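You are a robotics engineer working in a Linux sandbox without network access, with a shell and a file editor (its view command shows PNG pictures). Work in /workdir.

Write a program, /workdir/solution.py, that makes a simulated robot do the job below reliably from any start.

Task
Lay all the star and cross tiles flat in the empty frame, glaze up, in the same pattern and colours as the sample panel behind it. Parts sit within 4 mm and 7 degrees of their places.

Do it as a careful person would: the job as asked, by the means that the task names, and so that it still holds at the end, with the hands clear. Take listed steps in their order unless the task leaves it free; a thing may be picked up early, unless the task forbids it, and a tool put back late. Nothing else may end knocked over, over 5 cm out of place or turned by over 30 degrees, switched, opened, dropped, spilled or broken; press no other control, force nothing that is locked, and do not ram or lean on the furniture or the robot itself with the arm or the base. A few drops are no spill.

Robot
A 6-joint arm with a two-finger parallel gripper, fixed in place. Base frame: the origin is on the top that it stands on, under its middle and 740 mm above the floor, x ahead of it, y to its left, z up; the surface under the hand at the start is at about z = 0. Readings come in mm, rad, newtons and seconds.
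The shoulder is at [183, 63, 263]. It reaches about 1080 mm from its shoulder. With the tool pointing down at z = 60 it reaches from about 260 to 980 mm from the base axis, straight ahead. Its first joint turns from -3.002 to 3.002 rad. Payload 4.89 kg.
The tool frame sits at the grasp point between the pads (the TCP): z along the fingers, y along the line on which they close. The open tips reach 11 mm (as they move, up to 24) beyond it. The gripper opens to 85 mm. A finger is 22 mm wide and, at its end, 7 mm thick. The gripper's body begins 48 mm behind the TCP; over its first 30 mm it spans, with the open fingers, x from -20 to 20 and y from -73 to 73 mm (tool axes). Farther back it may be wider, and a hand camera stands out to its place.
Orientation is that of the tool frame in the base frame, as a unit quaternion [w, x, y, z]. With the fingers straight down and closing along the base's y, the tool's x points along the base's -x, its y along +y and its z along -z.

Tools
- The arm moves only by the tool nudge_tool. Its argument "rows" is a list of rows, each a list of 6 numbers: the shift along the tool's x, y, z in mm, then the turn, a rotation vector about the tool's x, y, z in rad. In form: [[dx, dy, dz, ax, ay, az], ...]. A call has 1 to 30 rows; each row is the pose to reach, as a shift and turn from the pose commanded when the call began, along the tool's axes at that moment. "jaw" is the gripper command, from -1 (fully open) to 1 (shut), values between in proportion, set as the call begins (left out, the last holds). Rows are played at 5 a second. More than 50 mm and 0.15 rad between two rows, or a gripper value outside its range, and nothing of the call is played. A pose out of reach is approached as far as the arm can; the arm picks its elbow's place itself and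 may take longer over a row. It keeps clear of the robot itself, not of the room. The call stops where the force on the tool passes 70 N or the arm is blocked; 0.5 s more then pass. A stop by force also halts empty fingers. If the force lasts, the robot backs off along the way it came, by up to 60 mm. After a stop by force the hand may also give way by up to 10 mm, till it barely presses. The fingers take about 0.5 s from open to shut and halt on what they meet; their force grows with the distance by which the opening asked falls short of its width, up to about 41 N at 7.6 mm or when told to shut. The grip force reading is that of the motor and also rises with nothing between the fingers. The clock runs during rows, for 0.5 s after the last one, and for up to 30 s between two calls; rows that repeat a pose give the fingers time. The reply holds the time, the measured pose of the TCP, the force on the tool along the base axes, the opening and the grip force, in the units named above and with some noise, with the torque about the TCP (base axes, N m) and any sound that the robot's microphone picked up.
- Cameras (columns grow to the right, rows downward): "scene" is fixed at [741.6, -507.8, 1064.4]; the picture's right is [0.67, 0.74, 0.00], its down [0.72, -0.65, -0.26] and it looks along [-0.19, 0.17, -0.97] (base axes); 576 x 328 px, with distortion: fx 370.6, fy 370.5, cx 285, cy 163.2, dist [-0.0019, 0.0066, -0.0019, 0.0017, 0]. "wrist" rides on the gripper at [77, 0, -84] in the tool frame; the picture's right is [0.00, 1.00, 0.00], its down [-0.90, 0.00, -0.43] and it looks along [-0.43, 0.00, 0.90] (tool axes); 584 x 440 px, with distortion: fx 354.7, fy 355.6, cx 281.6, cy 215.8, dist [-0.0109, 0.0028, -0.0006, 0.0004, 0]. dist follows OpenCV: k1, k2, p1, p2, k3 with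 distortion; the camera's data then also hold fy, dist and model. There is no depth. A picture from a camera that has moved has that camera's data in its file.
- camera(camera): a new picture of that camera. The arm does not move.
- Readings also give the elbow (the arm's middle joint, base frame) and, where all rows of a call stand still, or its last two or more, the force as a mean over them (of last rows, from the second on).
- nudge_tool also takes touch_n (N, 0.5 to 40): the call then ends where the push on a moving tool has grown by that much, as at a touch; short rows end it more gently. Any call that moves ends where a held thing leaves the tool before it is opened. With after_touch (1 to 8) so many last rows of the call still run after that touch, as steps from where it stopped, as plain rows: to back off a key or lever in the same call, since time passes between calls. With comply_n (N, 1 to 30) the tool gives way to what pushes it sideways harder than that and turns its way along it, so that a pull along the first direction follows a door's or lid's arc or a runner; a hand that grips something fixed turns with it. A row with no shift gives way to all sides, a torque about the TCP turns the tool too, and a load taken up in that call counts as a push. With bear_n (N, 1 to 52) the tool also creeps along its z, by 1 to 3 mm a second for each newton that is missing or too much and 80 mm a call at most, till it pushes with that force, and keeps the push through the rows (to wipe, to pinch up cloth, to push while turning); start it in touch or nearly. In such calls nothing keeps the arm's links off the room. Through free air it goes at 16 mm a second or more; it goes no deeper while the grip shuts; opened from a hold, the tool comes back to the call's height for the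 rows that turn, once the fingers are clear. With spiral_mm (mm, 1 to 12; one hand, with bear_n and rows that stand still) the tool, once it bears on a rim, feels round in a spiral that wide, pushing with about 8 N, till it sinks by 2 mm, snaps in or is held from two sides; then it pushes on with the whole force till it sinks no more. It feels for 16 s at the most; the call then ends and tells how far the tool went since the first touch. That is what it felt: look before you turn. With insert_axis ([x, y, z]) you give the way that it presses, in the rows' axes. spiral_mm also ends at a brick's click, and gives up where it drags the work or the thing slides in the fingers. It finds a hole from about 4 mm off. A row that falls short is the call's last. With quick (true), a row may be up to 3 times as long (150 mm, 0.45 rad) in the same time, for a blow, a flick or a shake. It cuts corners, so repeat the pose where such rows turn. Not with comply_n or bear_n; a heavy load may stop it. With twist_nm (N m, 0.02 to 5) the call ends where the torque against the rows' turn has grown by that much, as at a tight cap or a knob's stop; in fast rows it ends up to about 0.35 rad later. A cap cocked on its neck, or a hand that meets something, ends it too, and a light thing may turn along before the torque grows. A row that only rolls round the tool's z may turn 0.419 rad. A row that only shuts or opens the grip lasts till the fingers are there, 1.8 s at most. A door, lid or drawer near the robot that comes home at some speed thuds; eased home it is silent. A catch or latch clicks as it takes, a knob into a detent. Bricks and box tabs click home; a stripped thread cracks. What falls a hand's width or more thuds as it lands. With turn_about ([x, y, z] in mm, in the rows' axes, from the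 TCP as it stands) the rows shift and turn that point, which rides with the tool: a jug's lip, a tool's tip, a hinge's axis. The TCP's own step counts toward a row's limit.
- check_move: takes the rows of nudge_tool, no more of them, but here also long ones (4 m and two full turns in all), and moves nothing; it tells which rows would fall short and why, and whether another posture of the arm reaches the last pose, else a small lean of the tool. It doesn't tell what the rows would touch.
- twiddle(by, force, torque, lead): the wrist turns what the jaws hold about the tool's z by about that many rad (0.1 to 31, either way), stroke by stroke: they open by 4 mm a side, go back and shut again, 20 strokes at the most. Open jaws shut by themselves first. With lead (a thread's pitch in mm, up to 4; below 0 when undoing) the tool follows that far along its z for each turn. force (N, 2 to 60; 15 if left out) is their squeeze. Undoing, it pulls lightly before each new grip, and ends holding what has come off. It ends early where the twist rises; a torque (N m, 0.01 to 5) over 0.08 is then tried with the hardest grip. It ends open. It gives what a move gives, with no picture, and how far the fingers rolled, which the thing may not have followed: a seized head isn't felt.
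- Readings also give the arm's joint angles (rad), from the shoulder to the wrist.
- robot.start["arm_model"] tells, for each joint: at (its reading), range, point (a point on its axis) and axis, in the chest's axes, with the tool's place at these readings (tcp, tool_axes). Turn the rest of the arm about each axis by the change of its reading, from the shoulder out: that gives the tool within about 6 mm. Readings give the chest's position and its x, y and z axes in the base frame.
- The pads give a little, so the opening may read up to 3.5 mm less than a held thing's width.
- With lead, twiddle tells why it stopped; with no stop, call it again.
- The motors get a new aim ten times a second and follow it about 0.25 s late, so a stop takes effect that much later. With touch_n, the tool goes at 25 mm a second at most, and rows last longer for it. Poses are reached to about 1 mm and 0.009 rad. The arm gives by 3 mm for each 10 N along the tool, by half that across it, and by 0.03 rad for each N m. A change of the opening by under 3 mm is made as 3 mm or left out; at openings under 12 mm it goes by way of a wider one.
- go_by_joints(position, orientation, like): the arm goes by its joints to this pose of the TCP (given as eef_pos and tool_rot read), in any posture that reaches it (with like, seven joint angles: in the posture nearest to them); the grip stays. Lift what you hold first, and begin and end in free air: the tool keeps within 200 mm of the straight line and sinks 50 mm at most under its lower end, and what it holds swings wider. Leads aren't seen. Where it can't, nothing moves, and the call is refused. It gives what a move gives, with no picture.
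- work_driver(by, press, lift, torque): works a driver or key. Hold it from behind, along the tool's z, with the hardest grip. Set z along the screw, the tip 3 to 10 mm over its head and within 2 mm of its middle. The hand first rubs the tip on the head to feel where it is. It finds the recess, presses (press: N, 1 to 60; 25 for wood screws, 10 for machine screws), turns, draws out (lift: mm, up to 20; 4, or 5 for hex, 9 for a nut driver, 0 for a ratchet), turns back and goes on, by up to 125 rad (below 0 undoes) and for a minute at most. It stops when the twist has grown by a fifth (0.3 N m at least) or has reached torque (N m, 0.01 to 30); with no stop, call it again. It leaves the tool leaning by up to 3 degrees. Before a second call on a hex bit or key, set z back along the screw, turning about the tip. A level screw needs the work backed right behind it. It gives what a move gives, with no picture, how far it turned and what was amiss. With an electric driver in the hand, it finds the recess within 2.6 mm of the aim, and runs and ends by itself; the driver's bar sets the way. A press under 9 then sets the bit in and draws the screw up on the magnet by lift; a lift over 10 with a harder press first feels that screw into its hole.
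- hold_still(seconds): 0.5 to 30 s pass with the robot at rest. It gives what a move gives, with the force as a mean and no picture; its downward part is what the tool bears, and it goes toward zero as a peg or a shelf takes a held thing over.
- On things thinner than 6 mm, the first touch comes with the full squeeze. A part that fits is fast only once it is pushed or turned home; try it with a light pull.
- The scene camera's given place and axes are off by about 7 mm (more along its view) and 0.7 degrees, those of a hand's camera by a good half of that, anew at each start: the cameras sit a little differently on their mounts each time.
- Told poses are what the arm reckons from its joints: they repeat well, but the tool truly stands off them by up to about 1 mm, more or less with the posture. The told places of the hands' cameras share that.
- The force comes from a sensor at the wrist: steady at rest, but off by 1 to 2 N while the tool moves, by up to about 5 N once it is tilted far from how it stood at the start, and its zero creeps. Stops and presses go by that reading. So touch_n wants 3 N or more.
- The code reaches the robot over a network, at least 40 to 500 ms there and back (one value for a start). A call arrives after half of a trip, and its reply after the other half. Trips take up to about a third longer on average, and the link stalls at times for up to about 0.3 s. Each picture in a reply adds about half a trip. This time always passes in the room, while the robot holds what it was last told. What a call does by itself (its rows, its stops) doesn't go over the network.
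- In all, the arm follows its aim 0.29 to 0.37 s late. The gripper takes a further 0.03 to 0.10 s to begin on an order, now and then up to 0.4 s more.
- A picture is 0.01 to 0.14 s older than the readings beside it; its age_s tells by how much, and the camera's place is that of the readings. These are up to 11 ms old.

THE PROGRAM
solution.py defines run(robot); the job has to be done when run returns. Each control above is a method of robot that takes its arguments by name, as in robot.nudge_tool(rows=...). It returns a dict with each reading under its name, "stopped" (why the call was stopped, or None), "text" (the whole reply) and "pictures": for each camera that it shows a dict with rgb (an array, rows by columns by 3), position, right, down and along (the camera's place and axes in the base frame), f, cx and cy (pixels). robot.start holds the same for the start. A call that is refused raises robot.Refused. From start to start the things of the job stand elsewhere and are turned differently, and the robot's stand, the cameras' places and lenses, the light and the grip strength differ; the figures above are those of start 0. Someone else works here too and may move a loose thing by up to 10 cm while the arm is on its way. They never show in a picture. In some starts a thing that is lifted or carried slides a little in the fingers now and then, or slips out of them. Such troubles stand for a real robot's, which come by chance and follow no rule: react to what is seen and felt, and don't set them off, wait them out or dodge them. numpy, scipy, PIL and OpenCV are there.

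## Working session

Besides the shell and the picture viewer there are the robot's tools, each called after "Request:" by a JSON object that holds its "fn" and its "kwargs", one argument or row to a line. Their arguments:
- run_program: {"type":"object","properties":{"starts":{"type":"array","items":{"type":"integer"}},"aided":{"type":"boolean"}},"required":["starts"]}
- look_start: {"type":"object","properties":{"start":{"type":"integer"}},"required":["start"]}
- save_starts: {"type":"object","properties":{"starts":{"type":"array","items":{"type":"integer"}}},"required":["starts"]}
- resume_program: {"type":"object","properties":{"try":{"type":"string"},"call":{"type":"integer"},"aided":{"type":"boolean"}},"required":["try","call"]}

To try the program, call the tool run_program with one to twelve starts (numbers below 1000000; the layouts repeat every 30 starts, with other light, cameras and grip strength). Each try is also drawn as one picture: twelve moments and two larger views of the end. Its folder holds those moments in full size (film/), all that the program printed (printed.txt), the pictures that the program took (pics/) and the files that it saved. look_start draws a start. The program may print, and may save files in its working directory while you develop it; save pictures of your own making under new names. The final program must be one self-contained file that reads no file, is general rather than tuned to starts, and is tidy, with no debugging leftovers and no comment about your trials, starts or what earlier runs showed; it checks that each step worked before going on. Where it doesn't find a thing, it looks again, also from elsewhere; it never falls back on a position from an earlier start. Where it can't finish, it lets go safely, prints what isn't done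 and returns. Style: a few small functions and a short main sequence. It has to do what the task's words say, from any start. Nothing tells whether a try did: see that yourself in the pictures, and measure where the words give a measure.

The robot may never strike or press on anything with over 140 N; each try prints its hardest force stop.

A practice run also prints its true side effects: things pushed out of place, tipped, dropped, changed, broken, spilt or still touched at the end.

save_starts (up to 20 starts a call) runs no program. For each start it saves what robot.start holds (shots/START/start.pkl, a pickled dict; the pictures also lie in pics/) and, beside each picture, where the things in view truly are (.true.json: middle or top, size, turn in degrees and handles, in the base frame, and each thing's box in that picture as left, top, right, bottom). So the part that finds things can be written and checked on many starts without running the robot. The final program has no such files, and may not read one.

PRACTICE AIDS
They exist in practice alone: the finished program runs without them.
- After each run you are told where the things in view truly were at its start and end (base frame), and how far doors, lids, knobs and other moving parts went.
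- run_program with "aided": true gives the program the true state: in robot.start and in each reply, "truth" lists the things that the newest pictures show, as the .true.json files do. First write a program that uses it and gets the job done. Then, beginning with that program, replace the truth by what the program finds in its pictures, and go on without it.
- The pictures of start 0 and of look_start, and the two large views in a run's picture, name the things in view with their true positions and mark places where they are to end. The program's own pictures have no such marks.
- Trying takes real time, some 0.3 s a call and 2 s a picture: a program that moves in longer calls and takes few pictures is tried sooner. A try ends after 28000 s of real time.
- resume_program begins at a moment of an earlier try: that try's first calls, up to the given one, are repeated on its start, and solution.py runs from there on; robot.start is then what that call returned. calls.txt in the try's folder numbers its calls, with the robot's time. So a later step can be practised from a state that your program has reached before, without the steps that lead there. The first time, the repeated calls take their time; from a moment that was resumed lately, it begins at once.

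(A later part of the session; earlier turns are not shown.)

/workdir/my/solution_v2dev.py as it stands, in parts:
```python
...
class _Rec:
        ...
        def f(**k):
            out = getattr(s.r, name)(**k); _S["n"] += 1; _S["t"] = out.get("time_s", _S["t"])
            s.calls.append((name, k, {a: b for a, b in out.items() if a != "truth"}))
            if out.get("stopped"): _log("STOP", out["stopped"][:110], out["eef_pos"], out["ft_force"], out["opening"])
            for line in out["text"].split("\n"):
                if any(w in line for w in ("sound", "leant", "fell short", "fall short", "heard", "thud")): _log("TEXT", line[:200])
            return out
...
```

Request:
{"fn": "run_program", "kwargs": {
  "starts": [20,21,22,23,24,25,26,27,28,29]
}}

```text
start 20: the program ran to its end; ended at 712 s after 385 calls; force stops 0; side effects: none; picture: runs/035_start20/film.png
truly, at the start (base frame, mm): tile frame middle [290.0, -535.0, 13.0], turned -87.0 degrees; corner tile middle [432.0, -418.0, 7.0], turned -85.0 degrees; corner tile middle [461.0, -498.0, 7.0], turned -77.0 degrees; corner tile middle [444.0, -567.0, 7.0], turned 26.0 degrees; corner tile middle [451.0, -642.0, 7.0], turned -78.0 degrees; edge tile middle [288.0, -754.0, 7.0], turned -94.0 degrees; edge tile middle [373.0, -761.0, 7.0], turned -102.0 degrees; edge tile middle [455.0, -742.0, 7.0], turned -75.0 degrees; edge tile middle [295.0, -903.0, 7.0], turned -96.0 degrees; edge tile middle [378.0, -860.0, 7.0], turned -115.0 degrees; edge tile middle [471.0, -837.0, 7.0], turned -87.0 degrees; white star tile middle [309.0, -179.0, 7.0], turned -83.0 degrees; yellow star tile middle [166.0, -313.0, 7.0], turned -91.0 degrees; blue star tile middle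 [420.0, -315.0, 7.0], turned -73.0 degrees; blue star tile middle [178.0, -209.0, 7.0], turned -95.0 degrees; yellow star tile middle [505.0, -203.0, 7.0], turned -76.0 degrees
truly, at the end (base frame, mm): tile frame middle [290.0, -535.0, 13.0], turned -87.0 degrees; corner tile middle [357.0, -631.0, 23.0], turned 94.0 degrees; corner tile middle [237.0, -640.0, 23.0], turned 3.0 degrees; corner tile middle [224.0, -438.0, 23.0], turned -87.0 degrees; corner tile middle [345.0, -432.0, 23.0], turned -177.0 degrees; edge tile middle [284.0, -435.0, 23.0], turned -176.0 degrees; edge tile middle [229.0, -499.0, 23.0], turned -87.0 degrees; edge tile middle [234.0, -579.0, 23.0], turned -86.0 degrees; edge tile middle [296.0, -635.0, 23.0], turned 3.0 degrees; edge tile middle [348.0, -491.0, 23.0], turned 93.0 degrees; edge tile middle [353.0, -570.0, 23.0], turned 93.0 degrees; white star tile middle [245.0, -457.0, 23.0], turned -87.0 degrees; yellow star tile middle [330.0, -532.0, 23.0], turned -87.0 degrees; blue star tile middle [255.0, -617.0, 23.0], turned -87.0 degrees; blue star tile middle [326.0, -453.0, 23.0], turned -86.0 degrees; yellow star tile middle [251.0, -537.0, 23.0], turned -131.0 degrees
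All tiles lie in the frame as in the sample.

start 21: the program ran to its end; ended at 1087 s after 619 calls; force stops 0; side effects: none; picture: runs/035_start21/film.png
truly, at the start (base frame, mm): tile frame middle [522.0, -237.0, 13.0], turned 1.0 degrees; corner tile middle [416.0, -53.0, 7.0], turned 125.0 degrees; corner tile middle [494.0, -91.0, 7.0], turned -106.0 degrees; corner tile middle [581.0, -61.0, 7.0], turned 176.0 degrees; corner tile middle [647.0, -78.0, 7.0], turned -7.0 degrees; edge tile middle [734.0, -197.0, 7.0], turned 27.0 degrees; edge tile middle [754.0, -116.0, 7.0], turned 9.0 degrees; edge tile middle [747.0, -47.0, 7.0], turned 11.0 degrees; edge tile middle [864.0, -283.0, 7.0], turned -13.0 degrees; edge tile middle [864.0, -186.0, 7.0], turned 14.0 degrees; edge tile middle [796.0, 51.0, 7.0], turned 7.0 degrees; white star tile middle [192.0, -190.0, 7.0], turned 7.0 degrees; yellow star tile middle [335.0, -414.0, 7.0], turned -23.0 degrees; blue star tile middle [315.0, -80.0, 7.0], turned 17.0 degrees; blue star tile middle [221.0, -366.0, 7.0], turned 8.0 degrees; yellow star tile middle [198.0, -43.0, 7.0], turned 17.0 degrees
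truly, at the end (base frame, mm): tile frame middle [522.0, -237.0, 13.0], turned 1.0 degrees; corner tile middle [621.0, -175.0, 23.0], turned -179.0 degrees; corner tile middle [623.0, -297.0, 23.0], turned 91.0 degrees; corner tile middle [421.0, -177.0, 23.0], turned -89.0 degrees; corner tile middle [422.0, -298.0, 23.0], turned 0.0 degrees; edge tile middle [421.0, -237.0, 23.0], turned -90.0 degrees; edge tile middle [482.0, -297.0, 23.0], turned 0.0 degrees; edge tile middle [563.0, -297.0, 23.0], turned 0.0 degrees; edge tile middle [481.0, -177.0, 23.0], turned -179.0 degrees; edge tile middle [561.0, -177.0, 23.0], turned -180.0 degrees; edge tile middle [622.0, -237.0, 23.0], turned 90.0 degrees; white star tile middle [442.0, -278.0, 23.0], turned 0.0 degrees; yellow star tile middle [521.0, -195.0, 23.0], turned 0.0 degrees; blue star tile middle [602.0, -275.0, 23.0], turned 0.0 degrees; blue star tile middle [441.0, -198.0, 23.0], turned 45.0 degrees; yellow star tile middle [523.0, -277.0, 23.0], turned 1.0 degrees
All tiles lie in the frame as in the sample.

start 22: the program ran to its end; ended at 718 s after 367 calls; force stops 0; side effects: none; picture: runs/035_start22/film.png
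truly, at the start (base frame, mm): tile frame middle [534.0, 252.0, 13.0], turned -1.0 degrees; corner tile middle [416.0, 430.0, 7.0], turned -18.0 degrees; corner tile middle [490.0, 407.0, 7.0], turned -157.0 degrees; corner tile middle [563.0, 470.0, 7.0], turned -10.0 degrees; corner tile middle [645.0, 423.0, 7.0], turned 112.0 degrees; edge tile middle [744.0, 314.0, 7.0], turned 15.0 degrees; edge tile middle [742.0, 392.0, 7.0], turned -2.0 degrees; edge tile middle [740.0, 478.0, 7.0], turned -26.0 degrees; edge tile middle [873.0, 241.0, 7.0], turned 38.0 degrees; edge tile middle [900.0, 327.0, 7.0], turned -7.0 degrees; edge tile middle [868.0, 468.0, 7.0], turned -34.0 degrees; white star tile middle [205.0, 310.0, 7.0], turned 8.0 degrees; yellow star tile middle [327.0, 152.0, 7.0], turned -3.0 degrees; blue star tile middle [319.0, 438.0, 7.0], turned 16.0 degrees; blue star tile middle [230.0, 128.0, 7.0], turned -3.0 degrees; yellow star tile middle [198.0, 434.0, 7.0], turned 46.0 degrees
truly, at the end (base frame, mm): tile frame middle [534.0, 252.0, 13.0], turned -1.0 degrees; corner tile middle [636.0, 312.0, 23.0], turned 179.0 degrees; corner tile middle [635.0, 190.0, 23.0], turned 88.0 degrees; corner tile middle [433.0, 193.0, 23.0], turned -1.0 degrees; corner tile middle [435.0, 314.0, 23.0], turned -90.0 degrees; edge tile middle [434.0, 254.0, 23.0], turned -91.0 degrees; edge tile middle [494.0, 192.0, 23.0], turned -1.0 degrees; edge tile middle [573.0, 190.0, 23.0], turned -1.0 degrees; edge tile middle [496.0, 313.0, 23.0], turned 179.0 degrees; edge tile middle [576.0, 312.0, 23.0], turned 179.0 degrees; edge tile middle [634.0, 251.0, 23.0], turned 90.0 degrees; white star tile middle [453.0, 213.0, 23.0], turned -1.0 degrees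; yellow star tile middle [535.0, 292.0, 23.0], turned -1.0 degrees; blue star tile middle [613.0, 211.0, 23.0], turned 0.0 degrees; blue star tile middle [454.0, 293.0, 23.0], turned -1.0 degrees; yellow star tile middle [533.0, 212.0, 23.0], turned -1.0 degrees
All tiles lie in the frame as in the sample.

start 23: the program ran to its end; ended at 702 s after 364 calls; force stops 0; side effects: none; picture: runs/035_start23/film.png
truly, at the start (base frame, mm): tile frame middle [525.0, 260.0, 13.0], turned 2.0 degrees; corner tile middle [344.0, 354.0, 7.0], turned 10.0 degrees; corner tile middle [499.0, 435.0, 7.0], turned 32.0 degrees; corner tile middle [564.0, 400.0, 7.0], turned 2.0 degrees; corner tile middle [617.0, 464.0, 7.0], turned 23.0 degrees; edge tile middle [756.0, 290.0, 7.0], turned 2.0 degrees; edge tile middle [733.0, 360.0, 7.0], turned 5.0 degrees; edge tile middle [753.0, 436.0, 7.0], turned -3.0 degrees; edge tile middle [856.0, 295.0, 7.0], turned 11.0 degrees; edge tile middle [838.0, 359.0, 7.0], turned -5.0 degrees; edge tile middle [807.0, 571.0, 7.0], turned 6.0 degrees; white star tile middle [176.0, 309.0, 7.0], turned -6.0 degrees; yellow star tile middle [337.0, 93.0, 7.0], turned 3.0 degrees; blue star tile middle [317.0, 444.0, 7.0], turned 21.0 degrees; blue star tile middle [218.0, 134.0, 7.0], turned -27.0 degrees; yellow star tile middle [187.0, 421.0, 7.0], turned 31.0 degrees
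truly, at the end (base frame, mm): tile frame middle [525.0, 260.0, 13.0], turned 2.0 degrees; corner tile middle [624.0, 323.0, 23.0], turned -177.0 degrees; corner tile middle [627.0, 202.0, 23.0], turned 93.0 degrees; corner tile middle [426.0, 196.0, 23.0], turned 5.0 degrees; corner tile middle [422.0, 317.0, 23.0], turned -87.0 degrees; edge tile middle [487.0, 198.0, 23.0], turned 2.0 degrees; edge tile middle [425.0, 256.0, 23.0], turned -88.0 degrees; edge tile middle [567.0, 201.0, 23.0], turned 2.0 degrees; edge tile middle [563.0, 321.0, 23.0], turned -178.0 degrees; edge tile middle [484.0, 317.0, 23.0], turned -178.0 degrees; edge tile middle [624.0, 264.0, 23.0], turned 93.0 degrees; white star tile middle [446.0, 218.0, 23.0], turned -43.0 degrees; yellow star tile middle [524.0, 300.0, 23.0], turned 47.0 degrees; blue star tile middle [605.0, 223.0, 23.0], turned 2.0 degrees; blue star tile middle [442.0, 297.0, 23.0], turned -43.0 degrees; yellow star tile middle [526.0, 220.0, 23.0], turned 3.0 degrees
All tiles lie in the frame as in the sample.

start 24: the program ran to its end; ended at 633 s after 365 calls; force stops 0; side effects: none; picture: runs/035_start24/film.png
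truly, at the start (base frame, mm): tile frame middle [527.0, 171.0, 13.0], turned 2.0 degrees; corner tile middle [410.0, 374.0, 7.0], turned -13.0 degrees; corner tile middle [474.0, 410.0, 7.0], turned -2.0 degrees; corner tile middle [519.0, 320.0, 7.0], turned 115.0 degrees; corner tile middle [599.0, 365.0, 7.0], turned 121.0 degrees; edge tile middle [733.0, 246.0, 7.0], turned -7.0 degrees; edge tile middle [759.0, 337.0, 7.0], turned 8.0 degrees; edge tile middle [746.0, 422.0, 7.0], turned -3.0 degrees; edge tile middle [857.0, 269.0, 7.0], turned 3.0 degrees; edge tile middle [906.0, 331.0, 7.0], turned -10.0 degrees; edge tile middle [843.0, 405.0, 7.0], turned -11.0 degrees; white star tile middle [197.0, 255.0, 7.0], turned 6.0 degrees; yellow star tile middle [323.0, 117.0, 7.0], turned -9.0 degrees; blue star tile middle [324.0, 400.0, 7.0], turned 1.0 degrees; blue star tile middle [216.0, 94.0, 7.0], turned -2.0 degrees; yellow star tile middle [205.0, 376.0, 7.0], turned 33.0 degrees
truly, at the end (base frame, mm): tile frame middle [527.0, 171.0, 13.0], turned 2.0 degrees; corner tile middle [424.0, 228.0, 23.0], turned -88.0 degrees; corner tile middle [626.0, 234.0, 23.0], turned -179.0 degrees; corner tile middle [428.0, 108.0, 23.0], turned 2.0 degrees; corner tile middle [629.0, 114.0, 23.0], turned 92.0 degrees; edge tile middle [426.0, 168.0, 23.0], turned -88.0 degrees; edge tile middle [489.0, 110.0, 23.0], turned 2.0 degrees; edge tile middle [568.0, 113.0, 23.0], turned 2.0 degrees; edge tile middle [485.0, 230.0, 23.0], turned -179.0 degrees; edge tile middle [626.0, 174.0, 23.0], turned 91.0 degrees; edge tile middle [564.0, 232.0, 23.0], turned -179.0 degrees; white star tile middle [448.0, 129.0, 23.0], turned -44.0 degrees; yellow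 star tile middle [525.0, 211.0, 23.0], turned 1.0 degrees; blue star tile middle [607.0, 133.0, 23.0], turned -43.0 degrees; blue star tile middle [445.0, 208.0, 23.0], turned 47.0 degrees; yellow star tile middle [527.0, 131.0, 23.0], turned 2.0 degrees
All tiles lie in the frame as in the sample.

start 25: the program ran to its end; ended at 537 s after 322 calls; force stops 0; side effects: none; picture: runs/035_start25/film.png
truly, at the start (base frame, mm): tile frame middle [210.0, 536.0, 13.0], turned 47.0 degrees; corner tile middle [-22.0, 625.0, 7.0], turned -58.0 degrees; corner tile middle [33.0, 652.0, 7.0], turned 41.0 degrees; corner tile middle [122.0, 679.0, 7.0], turned -21.0 degrees; corner tile middle [157.0, 743.0, 7.0], turned 55.0 degrees; edge tile middle [291.0, 744.0, 7.0], turned 49.0 degrees; edge tile middle [257.0, 798.0, 7.0], turned 49.0 degrees; edge tile middle [206.0, 855.0, 7.0], turned 42.0 degrees; edge tile middle [390.0, 813.0, 7.0], turned 47.0 degrees; edge tile middle [345.0, 856.0, 7.0], turned 46.0 degrees; edge tile middle [291.0, 918.0, 7.0], turned 39.0 degrees; white star tile middle [-71.0, 360.0, 7.0], turned 57.0 degrees; yellow star tile middle [91.0, 352.0, 7.0], turned 31.0 degrees; blue star tile middle [-73.0, 536.0, 7.0], turned 31.0 degrees; blue star tile middle [-9.0, 261.0, 7.0], turned 44.0 degrees; yellow star tile middle [-202.0, 444.0, 7.0], turned 87.0 degrees
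truly, at the end (base frame, mm): tile frame middle [210.0, 536.0, 13.0], turned 47.0 degrees; corner tile middle [234.0, 650.0, 23.0], turned -133.0 degrees; corner tile middle [322.0, 568.0, 23.0], turned 138.0 degrees; corner tile middle [185.0, 422.0, 23.0], turned 47.0 degrees; corner tile middle [97.0, 504.0, 23.0], turned -43.0 degrees; edge tile middle [141.0, 462.0, 23.0], turned -43.0 degrees; edge tile middle [226.0, 466.0, 23.0], turned 47.0 degrees; edge tile middle [281.0, 524.0, 23.0], turned 47.0 degrees; edge tile middle [139.0, 548.0, 23.0], turned -133.0 degrees; edge tile middle [193.0, 606.0, 23.0], turned -133.0 degrees; edge tile middle [277.0, 609.0, 23.0], turned 137.0 degrees; white star tile middle [183.0, 451.0, 23.0], turned 47.0 degrees; yellow star tile middle [180.0, 565.0, 23.0], turned 47.0 degrees; blue star tile middle [292.0, 567.0, 23.0], turned 2.0 degrees; blue star tile middle [125.0, 505.0, 23.0], turned 47.0 degrees; yellow star tile middle [238.0, 509.0, 23.0], turned 47.0 degrees
All tiles lie in the frame as in the sample.

start 26: the program ran to its end; ended at 579 s after 341 calls; force stops 0; side effects: none; picture: runs/035_start26/film.png
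truly, at the start (base frame, mm): tile frame middle [190.0, 557.0, 13.0], turned 41.0 degrees; corner tile middle [-14.0, 608.0, 7.0], turned 30.0 degrees; corner tile middle [43.0, 644.0, 7.0], turned 45.0 degrees; corner tile middle [105.0, 704.0, 7.0], turned 18.0 degrees; corner tile middle [137.0, 786.0, 7.0], turned 51.0 degrees; edge tile middle [333.0, 711.0, 7.0], turned 68.0 degrees; edge tile middle [274.0, 779.0, 7.0], turned 35.0 degrees; edge tile middle [198.0, 833.0, 7.0], turned 44.0 degrees; edge tile middle [395.0, 816.0, 7.0], turned 77.0 degrees; edge tile middle [324.0, 874.0, 7.0], turned 52.0 degrees; edge tile middle [293.0, 949.0, 7.0], turned 26.0 degrees; white star tile middle [-92.0, 349.0, 7.0], turned 63.0 degrees; yellow star tile middle [90.0, 363.0, 7.0], turned 42.0 degrees; blue star tile middle [-68.0, 519.0, 7.0], turned 47.0 degrees; blue star tile middle [98.0, 210.0, 7.0], turned 11.0 degrees; yellow star tile middle [-220.0, 475.0, 7.0], turned 155.0 degrees
truly, at the end (base frame, mm): tile frame middle [190.0, 557.0, 13.0], turned 41.0 degrees; corner tile middle [227.0, 668.0, 23.0], turned -138.0 degrees; corner tile middle [306.0, 577.0, 23.0], turned 131.0 degrees; corner tile middle [154.0, 446.0, 23.0], turned 38.0 degrees; corner tile middle [75.0, 536.0, 23.0], turned -49.0 degrees; edge tile middle [115.0, 491.0, 23.0], turned -49.0 degrees; edge tile middle [200.0, 486.0, 23.0], turned 41.0 degrees; edge tile middle [261.0, 538.0, 23.0], turned 41.0 degrees; edge tile middle [121.0, 576.0, 23.0], turned -139.0 degrees; edge tile middle [181.0, 628.0, 23.0], turned -139.0 degrees; edge tile middle [265.0, 623.0, 23.0], turned 131.0 degrees; white star tile middle [158.0, 476.0, 23.0], turned 41.0 degrees; yellow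 star tile middle [164.0, 588.0, 23.0], turned 41.0 degrees; blue star tile middle [105.0, 535.0, 23.0], turned -4.0 degrees; blue star tile middle [278.0, 579.0, 23.0], turned -4.0 degrees; yellow star tile middle [218.0, 528.0, 23.0], turned 86.0 degrees
All tiles lie in the frame as in the sample.

start 27: the program ran to its end; ended at 623 s after 328 calls; force stops 0; side effects: none; picture: runs/035_start27/film.png
truly, at the start (base frame, mm): tile frame middle [541.0, 238.0, 13.0], turned 1.0 degrees; corner tile middle [437.0, 446.0, 7.0], turned 1.0 degrees; corner tile middle [507.0, 395.0, 7.0], turned -10.0 degrees; corner tile middle [495.0, 468.0, 7.0], turned -14.0 degrees; corner tile middle [621.0, 428.0, 7.0], turned 25.0 degrees; edge tile middle [758.0, 305.0, 7.0], turned 3.0 degrees; edge tile middle [723.0, 377.0, 7.0], turned -2.0 degrees; edge tile middle [722.0, 483.0, 7.0], turned 28.0 degrees; edge tile middle [892.0, 286.0, 7.0], turned -26.0 degrees; edge tile middle [817.0, 377.0, 7.0], turned -4.0 degrees; edge tile middle [879.0, 478.0, 7.0], turned -20.0 degrees; yellow star tile middle [323.0, 95.0, 7.0], turned -21.0 degrees; blue star tile middle [310.0, 462.0, 7.0], turned 23.0 degrees; blue star tile middle [183.0, 136.0, 7.0], turned -37.0 degrees; yellow star tile middle [173.0, 444.0, 7.0], turned 99.0 degrees; white star tile middle [319.0, 273.0, 7.0], turned 7.0 degrees
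truly, at the end (base frame, mm): tile frame middle [541.0, 238.0, 13.0], turned 1.0 degrees; corner tile middle [641.0, 300.0, 23.0], turned -179.0 degrees; corner tile middle [643.0, 179.0, 23.0], turned 91.0 degrees; corner tile middle [438.0, 298.0, 23.0], turned -90.0 degrees; corner tile middle [442.0, 176.0, 23.0], turned 0.0 degrees; edge tile middle [502.0, 177.0, 23.0], turned 1.0 degrees; edge tile middle [440.0, 237.0, 23.0], turned -90.0 degrees; edge tile middle [582.0, 178.0, 23.0], turned 1.0 degrees; edge tile middle [580.0, 299.0, 23.0], turned -179.0 degrees; edge tile middle [500.0, 298.0, 23.0], turned -179.0 degrees; edge tile middle [641.0, 240.0, 23.0], turned 90.0 degrees; white star tile middle [462.0, 198.0, 23.0], turned -44.0 degrees; yellow star tile middle [539.0, 278.0, 23.0], turned 1.0 degrees; blue star tile middle [621.0, 200.0, 23.0], turned 1.0 degrees; blue star tile middle [460.0, 276.0, 23.0], turned 1.0 degrees; yellow star tile middle [541.0, 198.0, 23.0], turned 46.0 degrees
All tiles lie in the frame as in the sample.

start 28: the program ran to its end; ended at 656 s after 343 calls; force stops 0; side effects: none; picture: runs/035_start28/film.png
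truly, at the start (base frame, mm): tile frame middle [539.0, 256.0, 13.0], turned 1.0 degrees; corner tile middle [415.0, 428.0, 7.0], turned 9.0 degrees; corner tile middle [477.0, 467.0, 7.0], turned 8.0 degrees; corner tile middle [510.0, 405.0, 7.0], turned 97.0 degrees; corner tile middle [602.0, 399.0, 7.0], turned 165.0 degrees; edge tile middle [751.0, 300.0, 7.0], turned -126.0 degrees; edge tile middle [739.0, 385.0, 7.0], turned -8.0 degrees; edge tile middle [730.0, 457.0, 7.0], turned -4.0 degrees; edge tile middle [878.0, 259.0, 7.0], turned 0.0 degrees; edge tile middle [857.0, 343.0, 7.0], turned -2.0 degrees; edge tile middle [755.0, 539.0, 7.0], turned 21.0 degrees; white star tile middle [187.0, 307.0, 7.0], turned 9.0 degrees; yellow star tile middle [331.0, 132.0, 7.0], turned -17.0 degrees; blue star tile middle [321.0, 429.0, 7.0], turned 29.0 degrees; blue star tile middle [195.0, 122.0, 7.0], turned -43.0 degrees; yellow star tile middle [202.0, 448.0, 7.0], turned 25.0 degrees
truly, at the end (base frame, mm): tile frame middle [539.0, 256.0, 13.0], turned 1.0 degrees; corner tile middle [639.0, 318.0, 23.0], turned -180.0 degrees; corner tile middle [438.0, 314.0, 23.0], turned -89.0 degrees; corner tile middle [641.0, 197.0, 23.0], turned 91.0 degrees; corner tile middle [440.0, 193.0, 23.0], turned 1.0 degrees; edge tile middle [439.0, 254.0, 23.0], turned -89.0 degrees; edge tile middle [500.0, 195.0, 23.0], turned 1.0 degrees; edge tile middle [580.0, 196.0, 23.0], turned 1.0 degrees; edge tile middle [578.0, 316.0, 23.0], turned -179.0 degrees; edge tile middle [498.0, 315.0, 23.0], turned -179.0 degrees; edge tile middle [638.0, 257.0, 23.0], turned 91.0 degrees; white star tile middle [459.0, 215.0, 23.0], turned -44.0 degrees; yellow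 star tile middle [536.0, 295.0, 23.0], turned 1.0 degrees; blue star tile middle [619.0, 217.0, 23.0], turned 1.0 degrees; blue star tile middle [459.0, 294.0, 23.0], turned 1.0 degrees; yellow star tile middle [539.0, 216.0, 23.0], turned -44.0 degrees
All tiles lie in the frame as in the sample.

start 29: the program ran to its end; ended at 582 s after 356 calls; force stops 0; side effects: none; picture: runs/035_start29/film.png
truly, at the start (base frame, mm): tile frame middle [270.0, -528.0, 13.0], turned -91.0 degrees; corner tile middle [418.0, -414.0, 7.0], turned -91.0 degrees; corner tile middle [459.0, -496.0, 7.0], turned -169.0 degrees; corner tile middle [450.0, -579.0, 7.0], turned -113.0 degrees; corner tile middle [410.0, -648.0, 7.0], turned -79.0 degrees; edge tile middle [287.0, -760.0, 7.0], turned -100.0 degrees; edge tile middle [389.0, -743.0, 7.0], turned -89.0 degrees; edge tile middle [471.0, -741.0, 7.0], turned -109.0 degrees; edge tile middle [181.0, -784.0, 7.0], turned 33.0 degrees; edge tile middle [333.0, -904.0, 7.0], turned -99.0 degrees; edge tile middle [516.0, -842.0, 7.0], turned -93.0 degrees; white star tile middle [310.0, -193.0, 7.0], turned -86.0 degrees; yellow star tile middle [196.0, -308.0, 7.0], turned -99.0 degrees; blue star tile middle [446.0, -326.0, 7.0], turned -53.0 degrees; blue star tile middle [189.0, -160.0, 7.0], turned -125.0 degrees; yellow star tile middle [443.0, -189.0, 7.0], turned -56.0 degrees
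truly, at the end (base frame, mm): tile frame middle [270.0, -528.0, 13.0], turned -91.0 degrees; corner tile middle [326.0, -630.0, 23.0], turned 88.0 degrees; corner tile middle [333.0, -430.0, 23.0], turned 179.0 degrees; corner tile middle [208.0, -627.0, 23.0], turned -1.0 degrees; corner tile middle [212.0, -427.0, 23.0], turned -92.0 degrees; edge tile middle [272.0, -429.0, 23.0], turned 179.0 degrees; edge tile middle [210.0, -487.0, 23.0], turned -91.0 degrees; edge tile middle [209.0, -567.0, 23.0], turned -91.0 degrees; edge tile middle [331.0, -489.0, 23.0], turned 89.0 degrees; edge tile middle [329.0, -570.0, 23.0], turned 89.0 degrees; edge tile middle [266.0, -629.0, 23.0], turned -2.0 degrees; white star tile middle [232.0, -448.0, 23.0], turned -91.0 degrees; yellow star tile middle [230.0, -527.0, 23.0], turned -91.0 degrees; blue star tile middle [227.0, -607.0, 23.0], turned -91.0 degrees; blue star tile middle [311.0, -449.0, 23.0], turned -92.0 degrees; yellow star tile middle [310.0, -530.0, 23.0], turned -91.0 degrees
All tiles lie in the frame as in the sample.
```

```bash
cd /workdir && cat > my/t56.py <<'E'
import numpy as np
# frame x y yaw | 4 corners | 6 edges | stars (w/y/b)
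D={20:"290 -535 -87|357 -631 94;237 -640 3;224 -438 -87;345 -432 -177|284 -435 -176;229 -499 -87;234 -579 -86;296 -635 3;348 -491 93;353 -570 93|245 -457 -87;330 -532 -87;255 -617 -87;326 -453 -86;251 -537 -131",
21:"522 -237 1|621 -175 -179;623 -297 91;421 -177 -89;422 -298 0|421 -237 -90;482 -297 0;563 -297 0;481 -177 -179;561 -177 -180;622 -237 90|442 -278 0;521 -195 0;602 -275 0;441 -198 45;523 -277 1",
22:"534 252 -1|636 312 179;635 190 88;433 193 -1;435 314 -90|434 254 -91;494 192 -1;573 190 -1;496 313 179;576 312 179;634 251 90|453 213 -1;535 292 -1;613 211 0;454 293 -1;533 212 -1",
23:"525 260 2|624 323 -177;627 202 93;426 196 5;422 317 -87|487 198 2;425 256 -88;567 201 2;563 321 -178;484 317 -178;624 264 93|446 218 -43;524 300 47;605 223 2;442 297 -43;526 220 3",
24:"527 171 2|424 228 -88;626 234 -179;428 108 2;629 114 92|426 168 -88;489 110 2;568 113 2;485 230 -179;626 174 91;564 232 -179|448 129 -44;525 211 1;607 133 -43;445 208 47;527 131 2",
25:"210 536 47|234 650 -133;322 568 138;185 422 47;97 504 -43|141 462 -43;226 466 47;281 524 47;139 548 -133;193 606 -133;277 609 137|183 451 47;180 565 47;292 567 2;125 505 47;238 509 47",
26:"190 557 41|227 668 -138;306 577 131;154 446 38;75 536 -49|115 491 -49;200 486 41;261 538 41;121 576 -139;181 628 -139;265 623 131|158 476 41;164 588 41;105 535 -4;278 579 -4;218 528 86",
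27:"541 238 1|641 300 -179;643 179 91;438 298 -90;442 176 0|502 177 1;440 237 -90;582 178 1;580 299 -179;500 298 -179;641 240 90|462 198 -44;539 278 1;621 200 1;460 276 1;541 198 46",
28:"539 256 1|639 318 -180;438 314 -89;641 197 91;440 193 1|439 254 -89;500 195 1;580 196 1;578 316 -179;498 315 -179;638 257 91|459 215 -44;536 295 1;619 217 1;459 294 1;539 216 -44",
29:"270 -528 -91|326 -630 88;333 -430 179;208 -627 -1;212 -427 -92|272 -429 179;210 -487 -91;209 -567 -91;331 -489 89;329 -570 89;266 -629 -2|232 -448 -91;230 -527 -91;227 -607 -91;311 -449 -92;310 -530 -91"}
P=[[(a*100.5,b*60.5) for a in(-1,1) for b in(-1,1)],[(a*40,b*60) for a in(-1,1) for b in(-1,1)]+[(100,0),(-100,0)],[(a*80,b*40) for a in(-1,0,1) for b in(-1,1)]]
for k,s in D.items():
    f,*g=s.split('|'); x,y,a=map(float,f.split()); c,sn=np.cos(np.radians(a)),np.sin(np.radians(a)); e=[];r=[];used=set()
    for grp,pl,per in zip(g,P,(90,90,45)):
        for t in grp.split(';'):
            u,v,w=map(float,t.split()); p=np.array([c*(u-x)+sn*(v-y),-sn*(u-x)+c*(v-y)]); d=np.linalg.norm(np.array(pl)-p,axis=1)
            e.append(d.min()); used.add(pl[d.argmin()]); r.append(abs((w-a+per/2)%per-per/2))
    print(k,'places',len(used),'worst mm %.1f'%max(e),'worst deg',max(r))
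E
python my/t56.py
python - <<'E'
import glob,cv2,numpy as np
ims=[]
for k in range(20,30):
    d=f'/workdir/runs/035_start{k}'
    fs=sorted(glob.glob(d+'/pics/*_wrist.png'),key=lambda f:int(f.split('/')[-1].split('_')[0]))
    a=cv2.resize(cv2.imread(fs[-1]),(390,294),interpolation=cv2.INTER_AREA); cv2.putText(a,str(k),(4,20),0,.7,(0,0,255),2)
    ims.append(a)
    if k in (20,25): ims.append(cv2.resize(cv2.imread(fs[5]),(390,294),interpolation=cv2.INTER_AREA))
cv2.imwrite('/workdir/my/o.png',np.vstack([np.hstack(ims[i:i+4]) for i in (0,4,8)]))
E
for k in 20 21 22 23 24 25 26 27 28 29; do echo $k $(grep -c hold_still runs/035_start$k/calls.txt) $(grep hold_still runs/035_start$k/calls.txt | cut -d' ' -f1 | tr '\n' ' '); done; cmp solution.py runs/035_start20/solution.py && echo same
```

```text
20 places 15 worst mm 2.6 worst deg 1.0
21 places 15 worst mm 2.0 worst deg 1.0
22 places 15 worst mm 1.6 worst deg 1.0
23 places 15 worst mm 1.9 worst deg 3.0
24 places 15 worst mm 1.6 worst deg 1.0
25 places 15 worst mm 1.9 worst deg 1.0
26 places 15 worst mm 2.7 worst deg 3.0
27 places 15 worst mm 1.9 worst deg 1.0
28 places 15 worst mm 2.5 worst deg 1.0
29 places 15 worst mm 2.8 worst deg 1.0
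20 1 337
21 5 304 477 484 491 498
22 0
23 3 93 141 245
24 2 82 341
25 1 69
26 1 257
27 0
28 0
29 0
same
```

View /workdir/my/o.png

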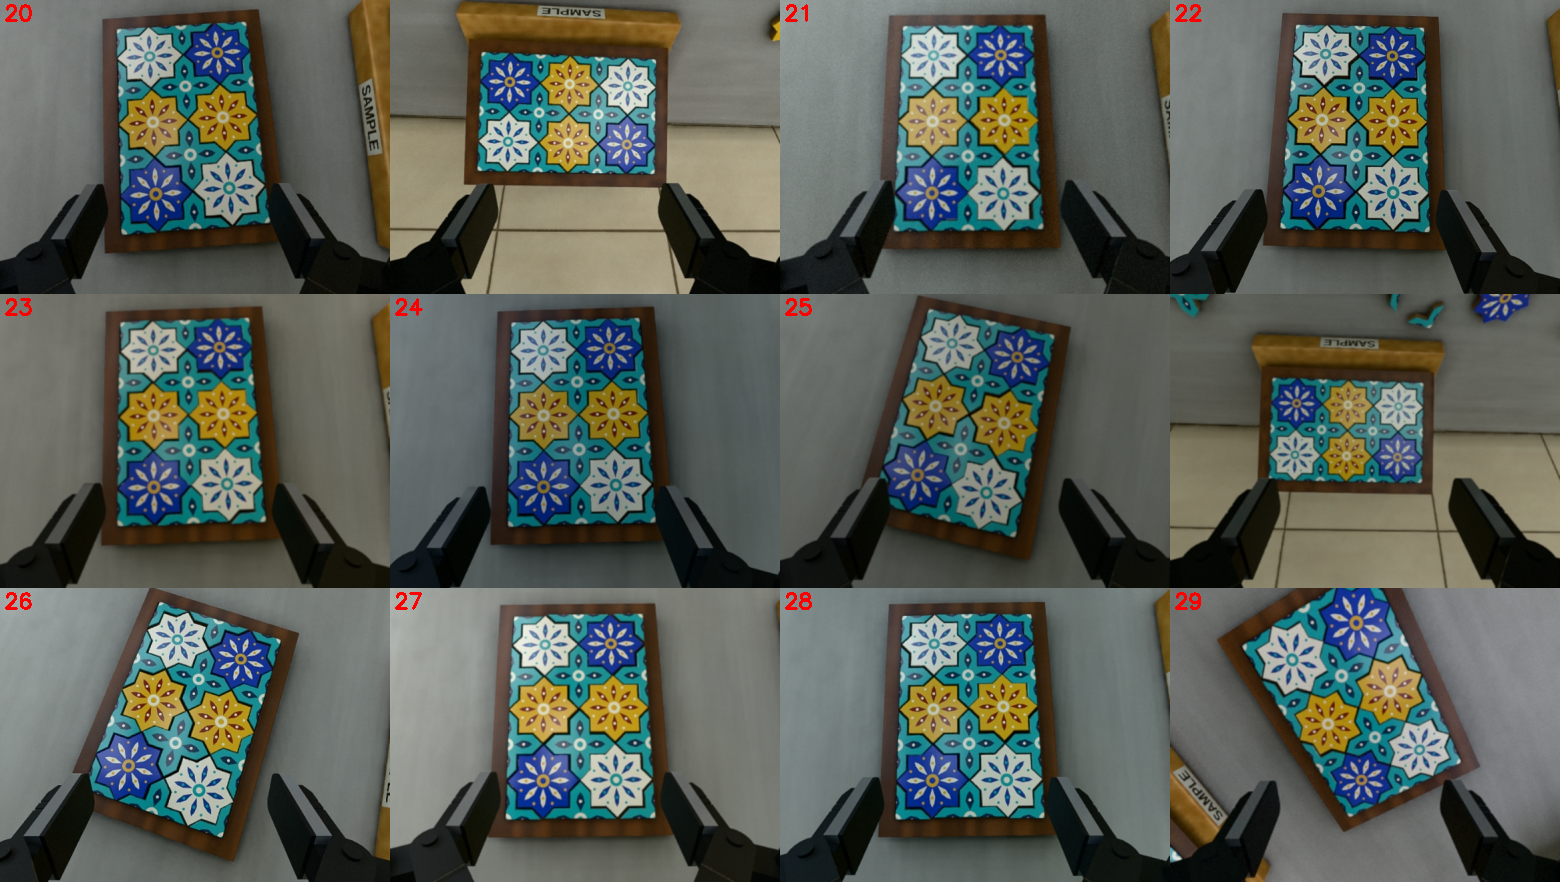

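View /workdir/runs/035_start21/film.png

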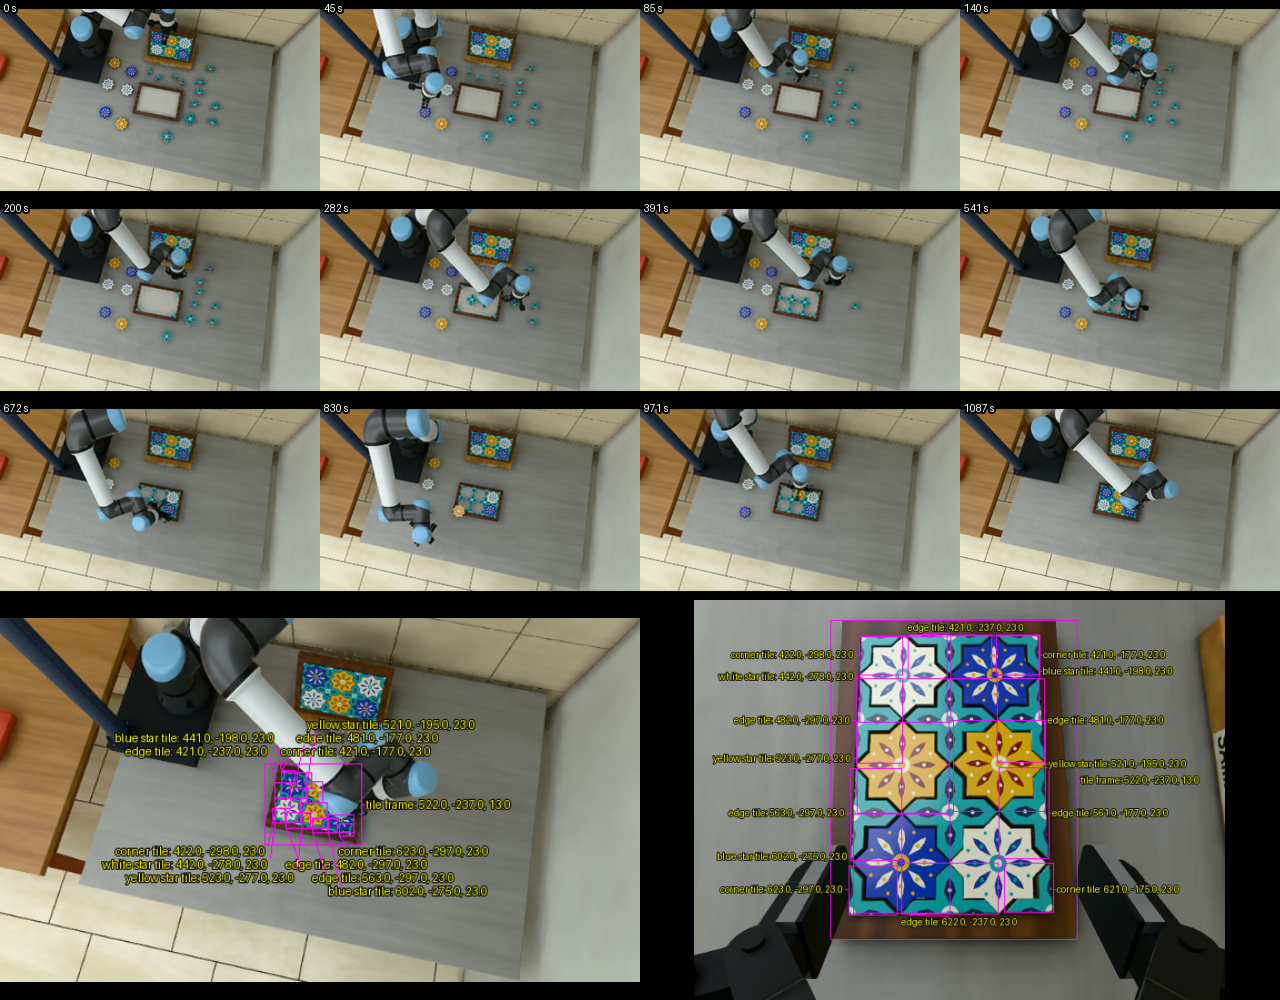

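```bash
cd /workdir && python - <<'E'
import glob,cv2,numpy as np
def seq(k):
    d=f'runs/035_start{k}'
    calls=[l.split() for l in open(d+'/calls.txt')]
    fs=sorted(glob.glob(d+'/pics/*.png'),key=lambda f:(int(f.split('/')[-1].split('_')[0]),f))[2:]
    cams=[int(c[0]) for c in calls if c[3]=='camera']
    assert len(cams)==len(fs),(len(cams),len(fs))
    return calls,list(zip(cams,fs))
def im(k,c,f):
    a=cv2.resize(cv2.imread(f),(260,196),interpolation=cv2.INTER_AREA); cv2.putText(a,f'{k}:{c}',(4,16),0,.55,(0,0,255),2); return a
rows=[]
for k in (20,21,23,24,25,26):
    calls,ps=seq(k)
    for c in calls:
        if c[3]=='hold_still':
            n=int(c[0]); b=[p for p in ps if p[0]<n][-1:]; a=[p for p in ps if p[0]>n][:2]
            print(k,n,c[1],' '.join(x[3][0] for x in calls[n-7:n+5]))
            rows.append(np.hstack([im(k,*p) for p in b+a]))
rows+= [0*rows[0]]*(len(rows)%2)
cv2.imwrite('my/o.png',np.vstack([np.hstack(rows[i:i+2]) for i in range(0,len(rows),2)]))
calls,ps=seq(21); L=[im(21,*p) for p in ps if 285<p[0]<540 and 'wrist' in p[1]]; print(len(L))
L=[cv2.resize(a,(174,131),interpolation=cv2.INTER_AREA) for a in L]; L+=[0*L[0]]*(-len(L)%10)
cv2.imwrite('my/m1.png',np.vstack([np.hstack(L[i:i+10]) for i in range(0,len(L),10)]))
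E
```

```text
20 337 630.0 c n n n n n h n n c c n
21 304 562.6 c c n n n n h n c n c n
21 477 860.3 n n c n n n h n n c n n
21 484 868.9 n n c n n n h n n c n n
21 491 877.4 n n c n n n h n n c n n
21 498 885.9 n n c n n n h n n n n n
23 93 192.6 n n c n n n h n n c n c
23 141 281.1 n n c n n n h n n c n c
23 245 490.5 c c n n n n h n c n c n
24 82 151.6 c c n n n n h n c n c n
24 341 596.9 c c n n n n h n c n c n
25 69 116.1 n c c n n n h n n c n c
26 257 449.2 c c n n n n h n c n c n
96
```

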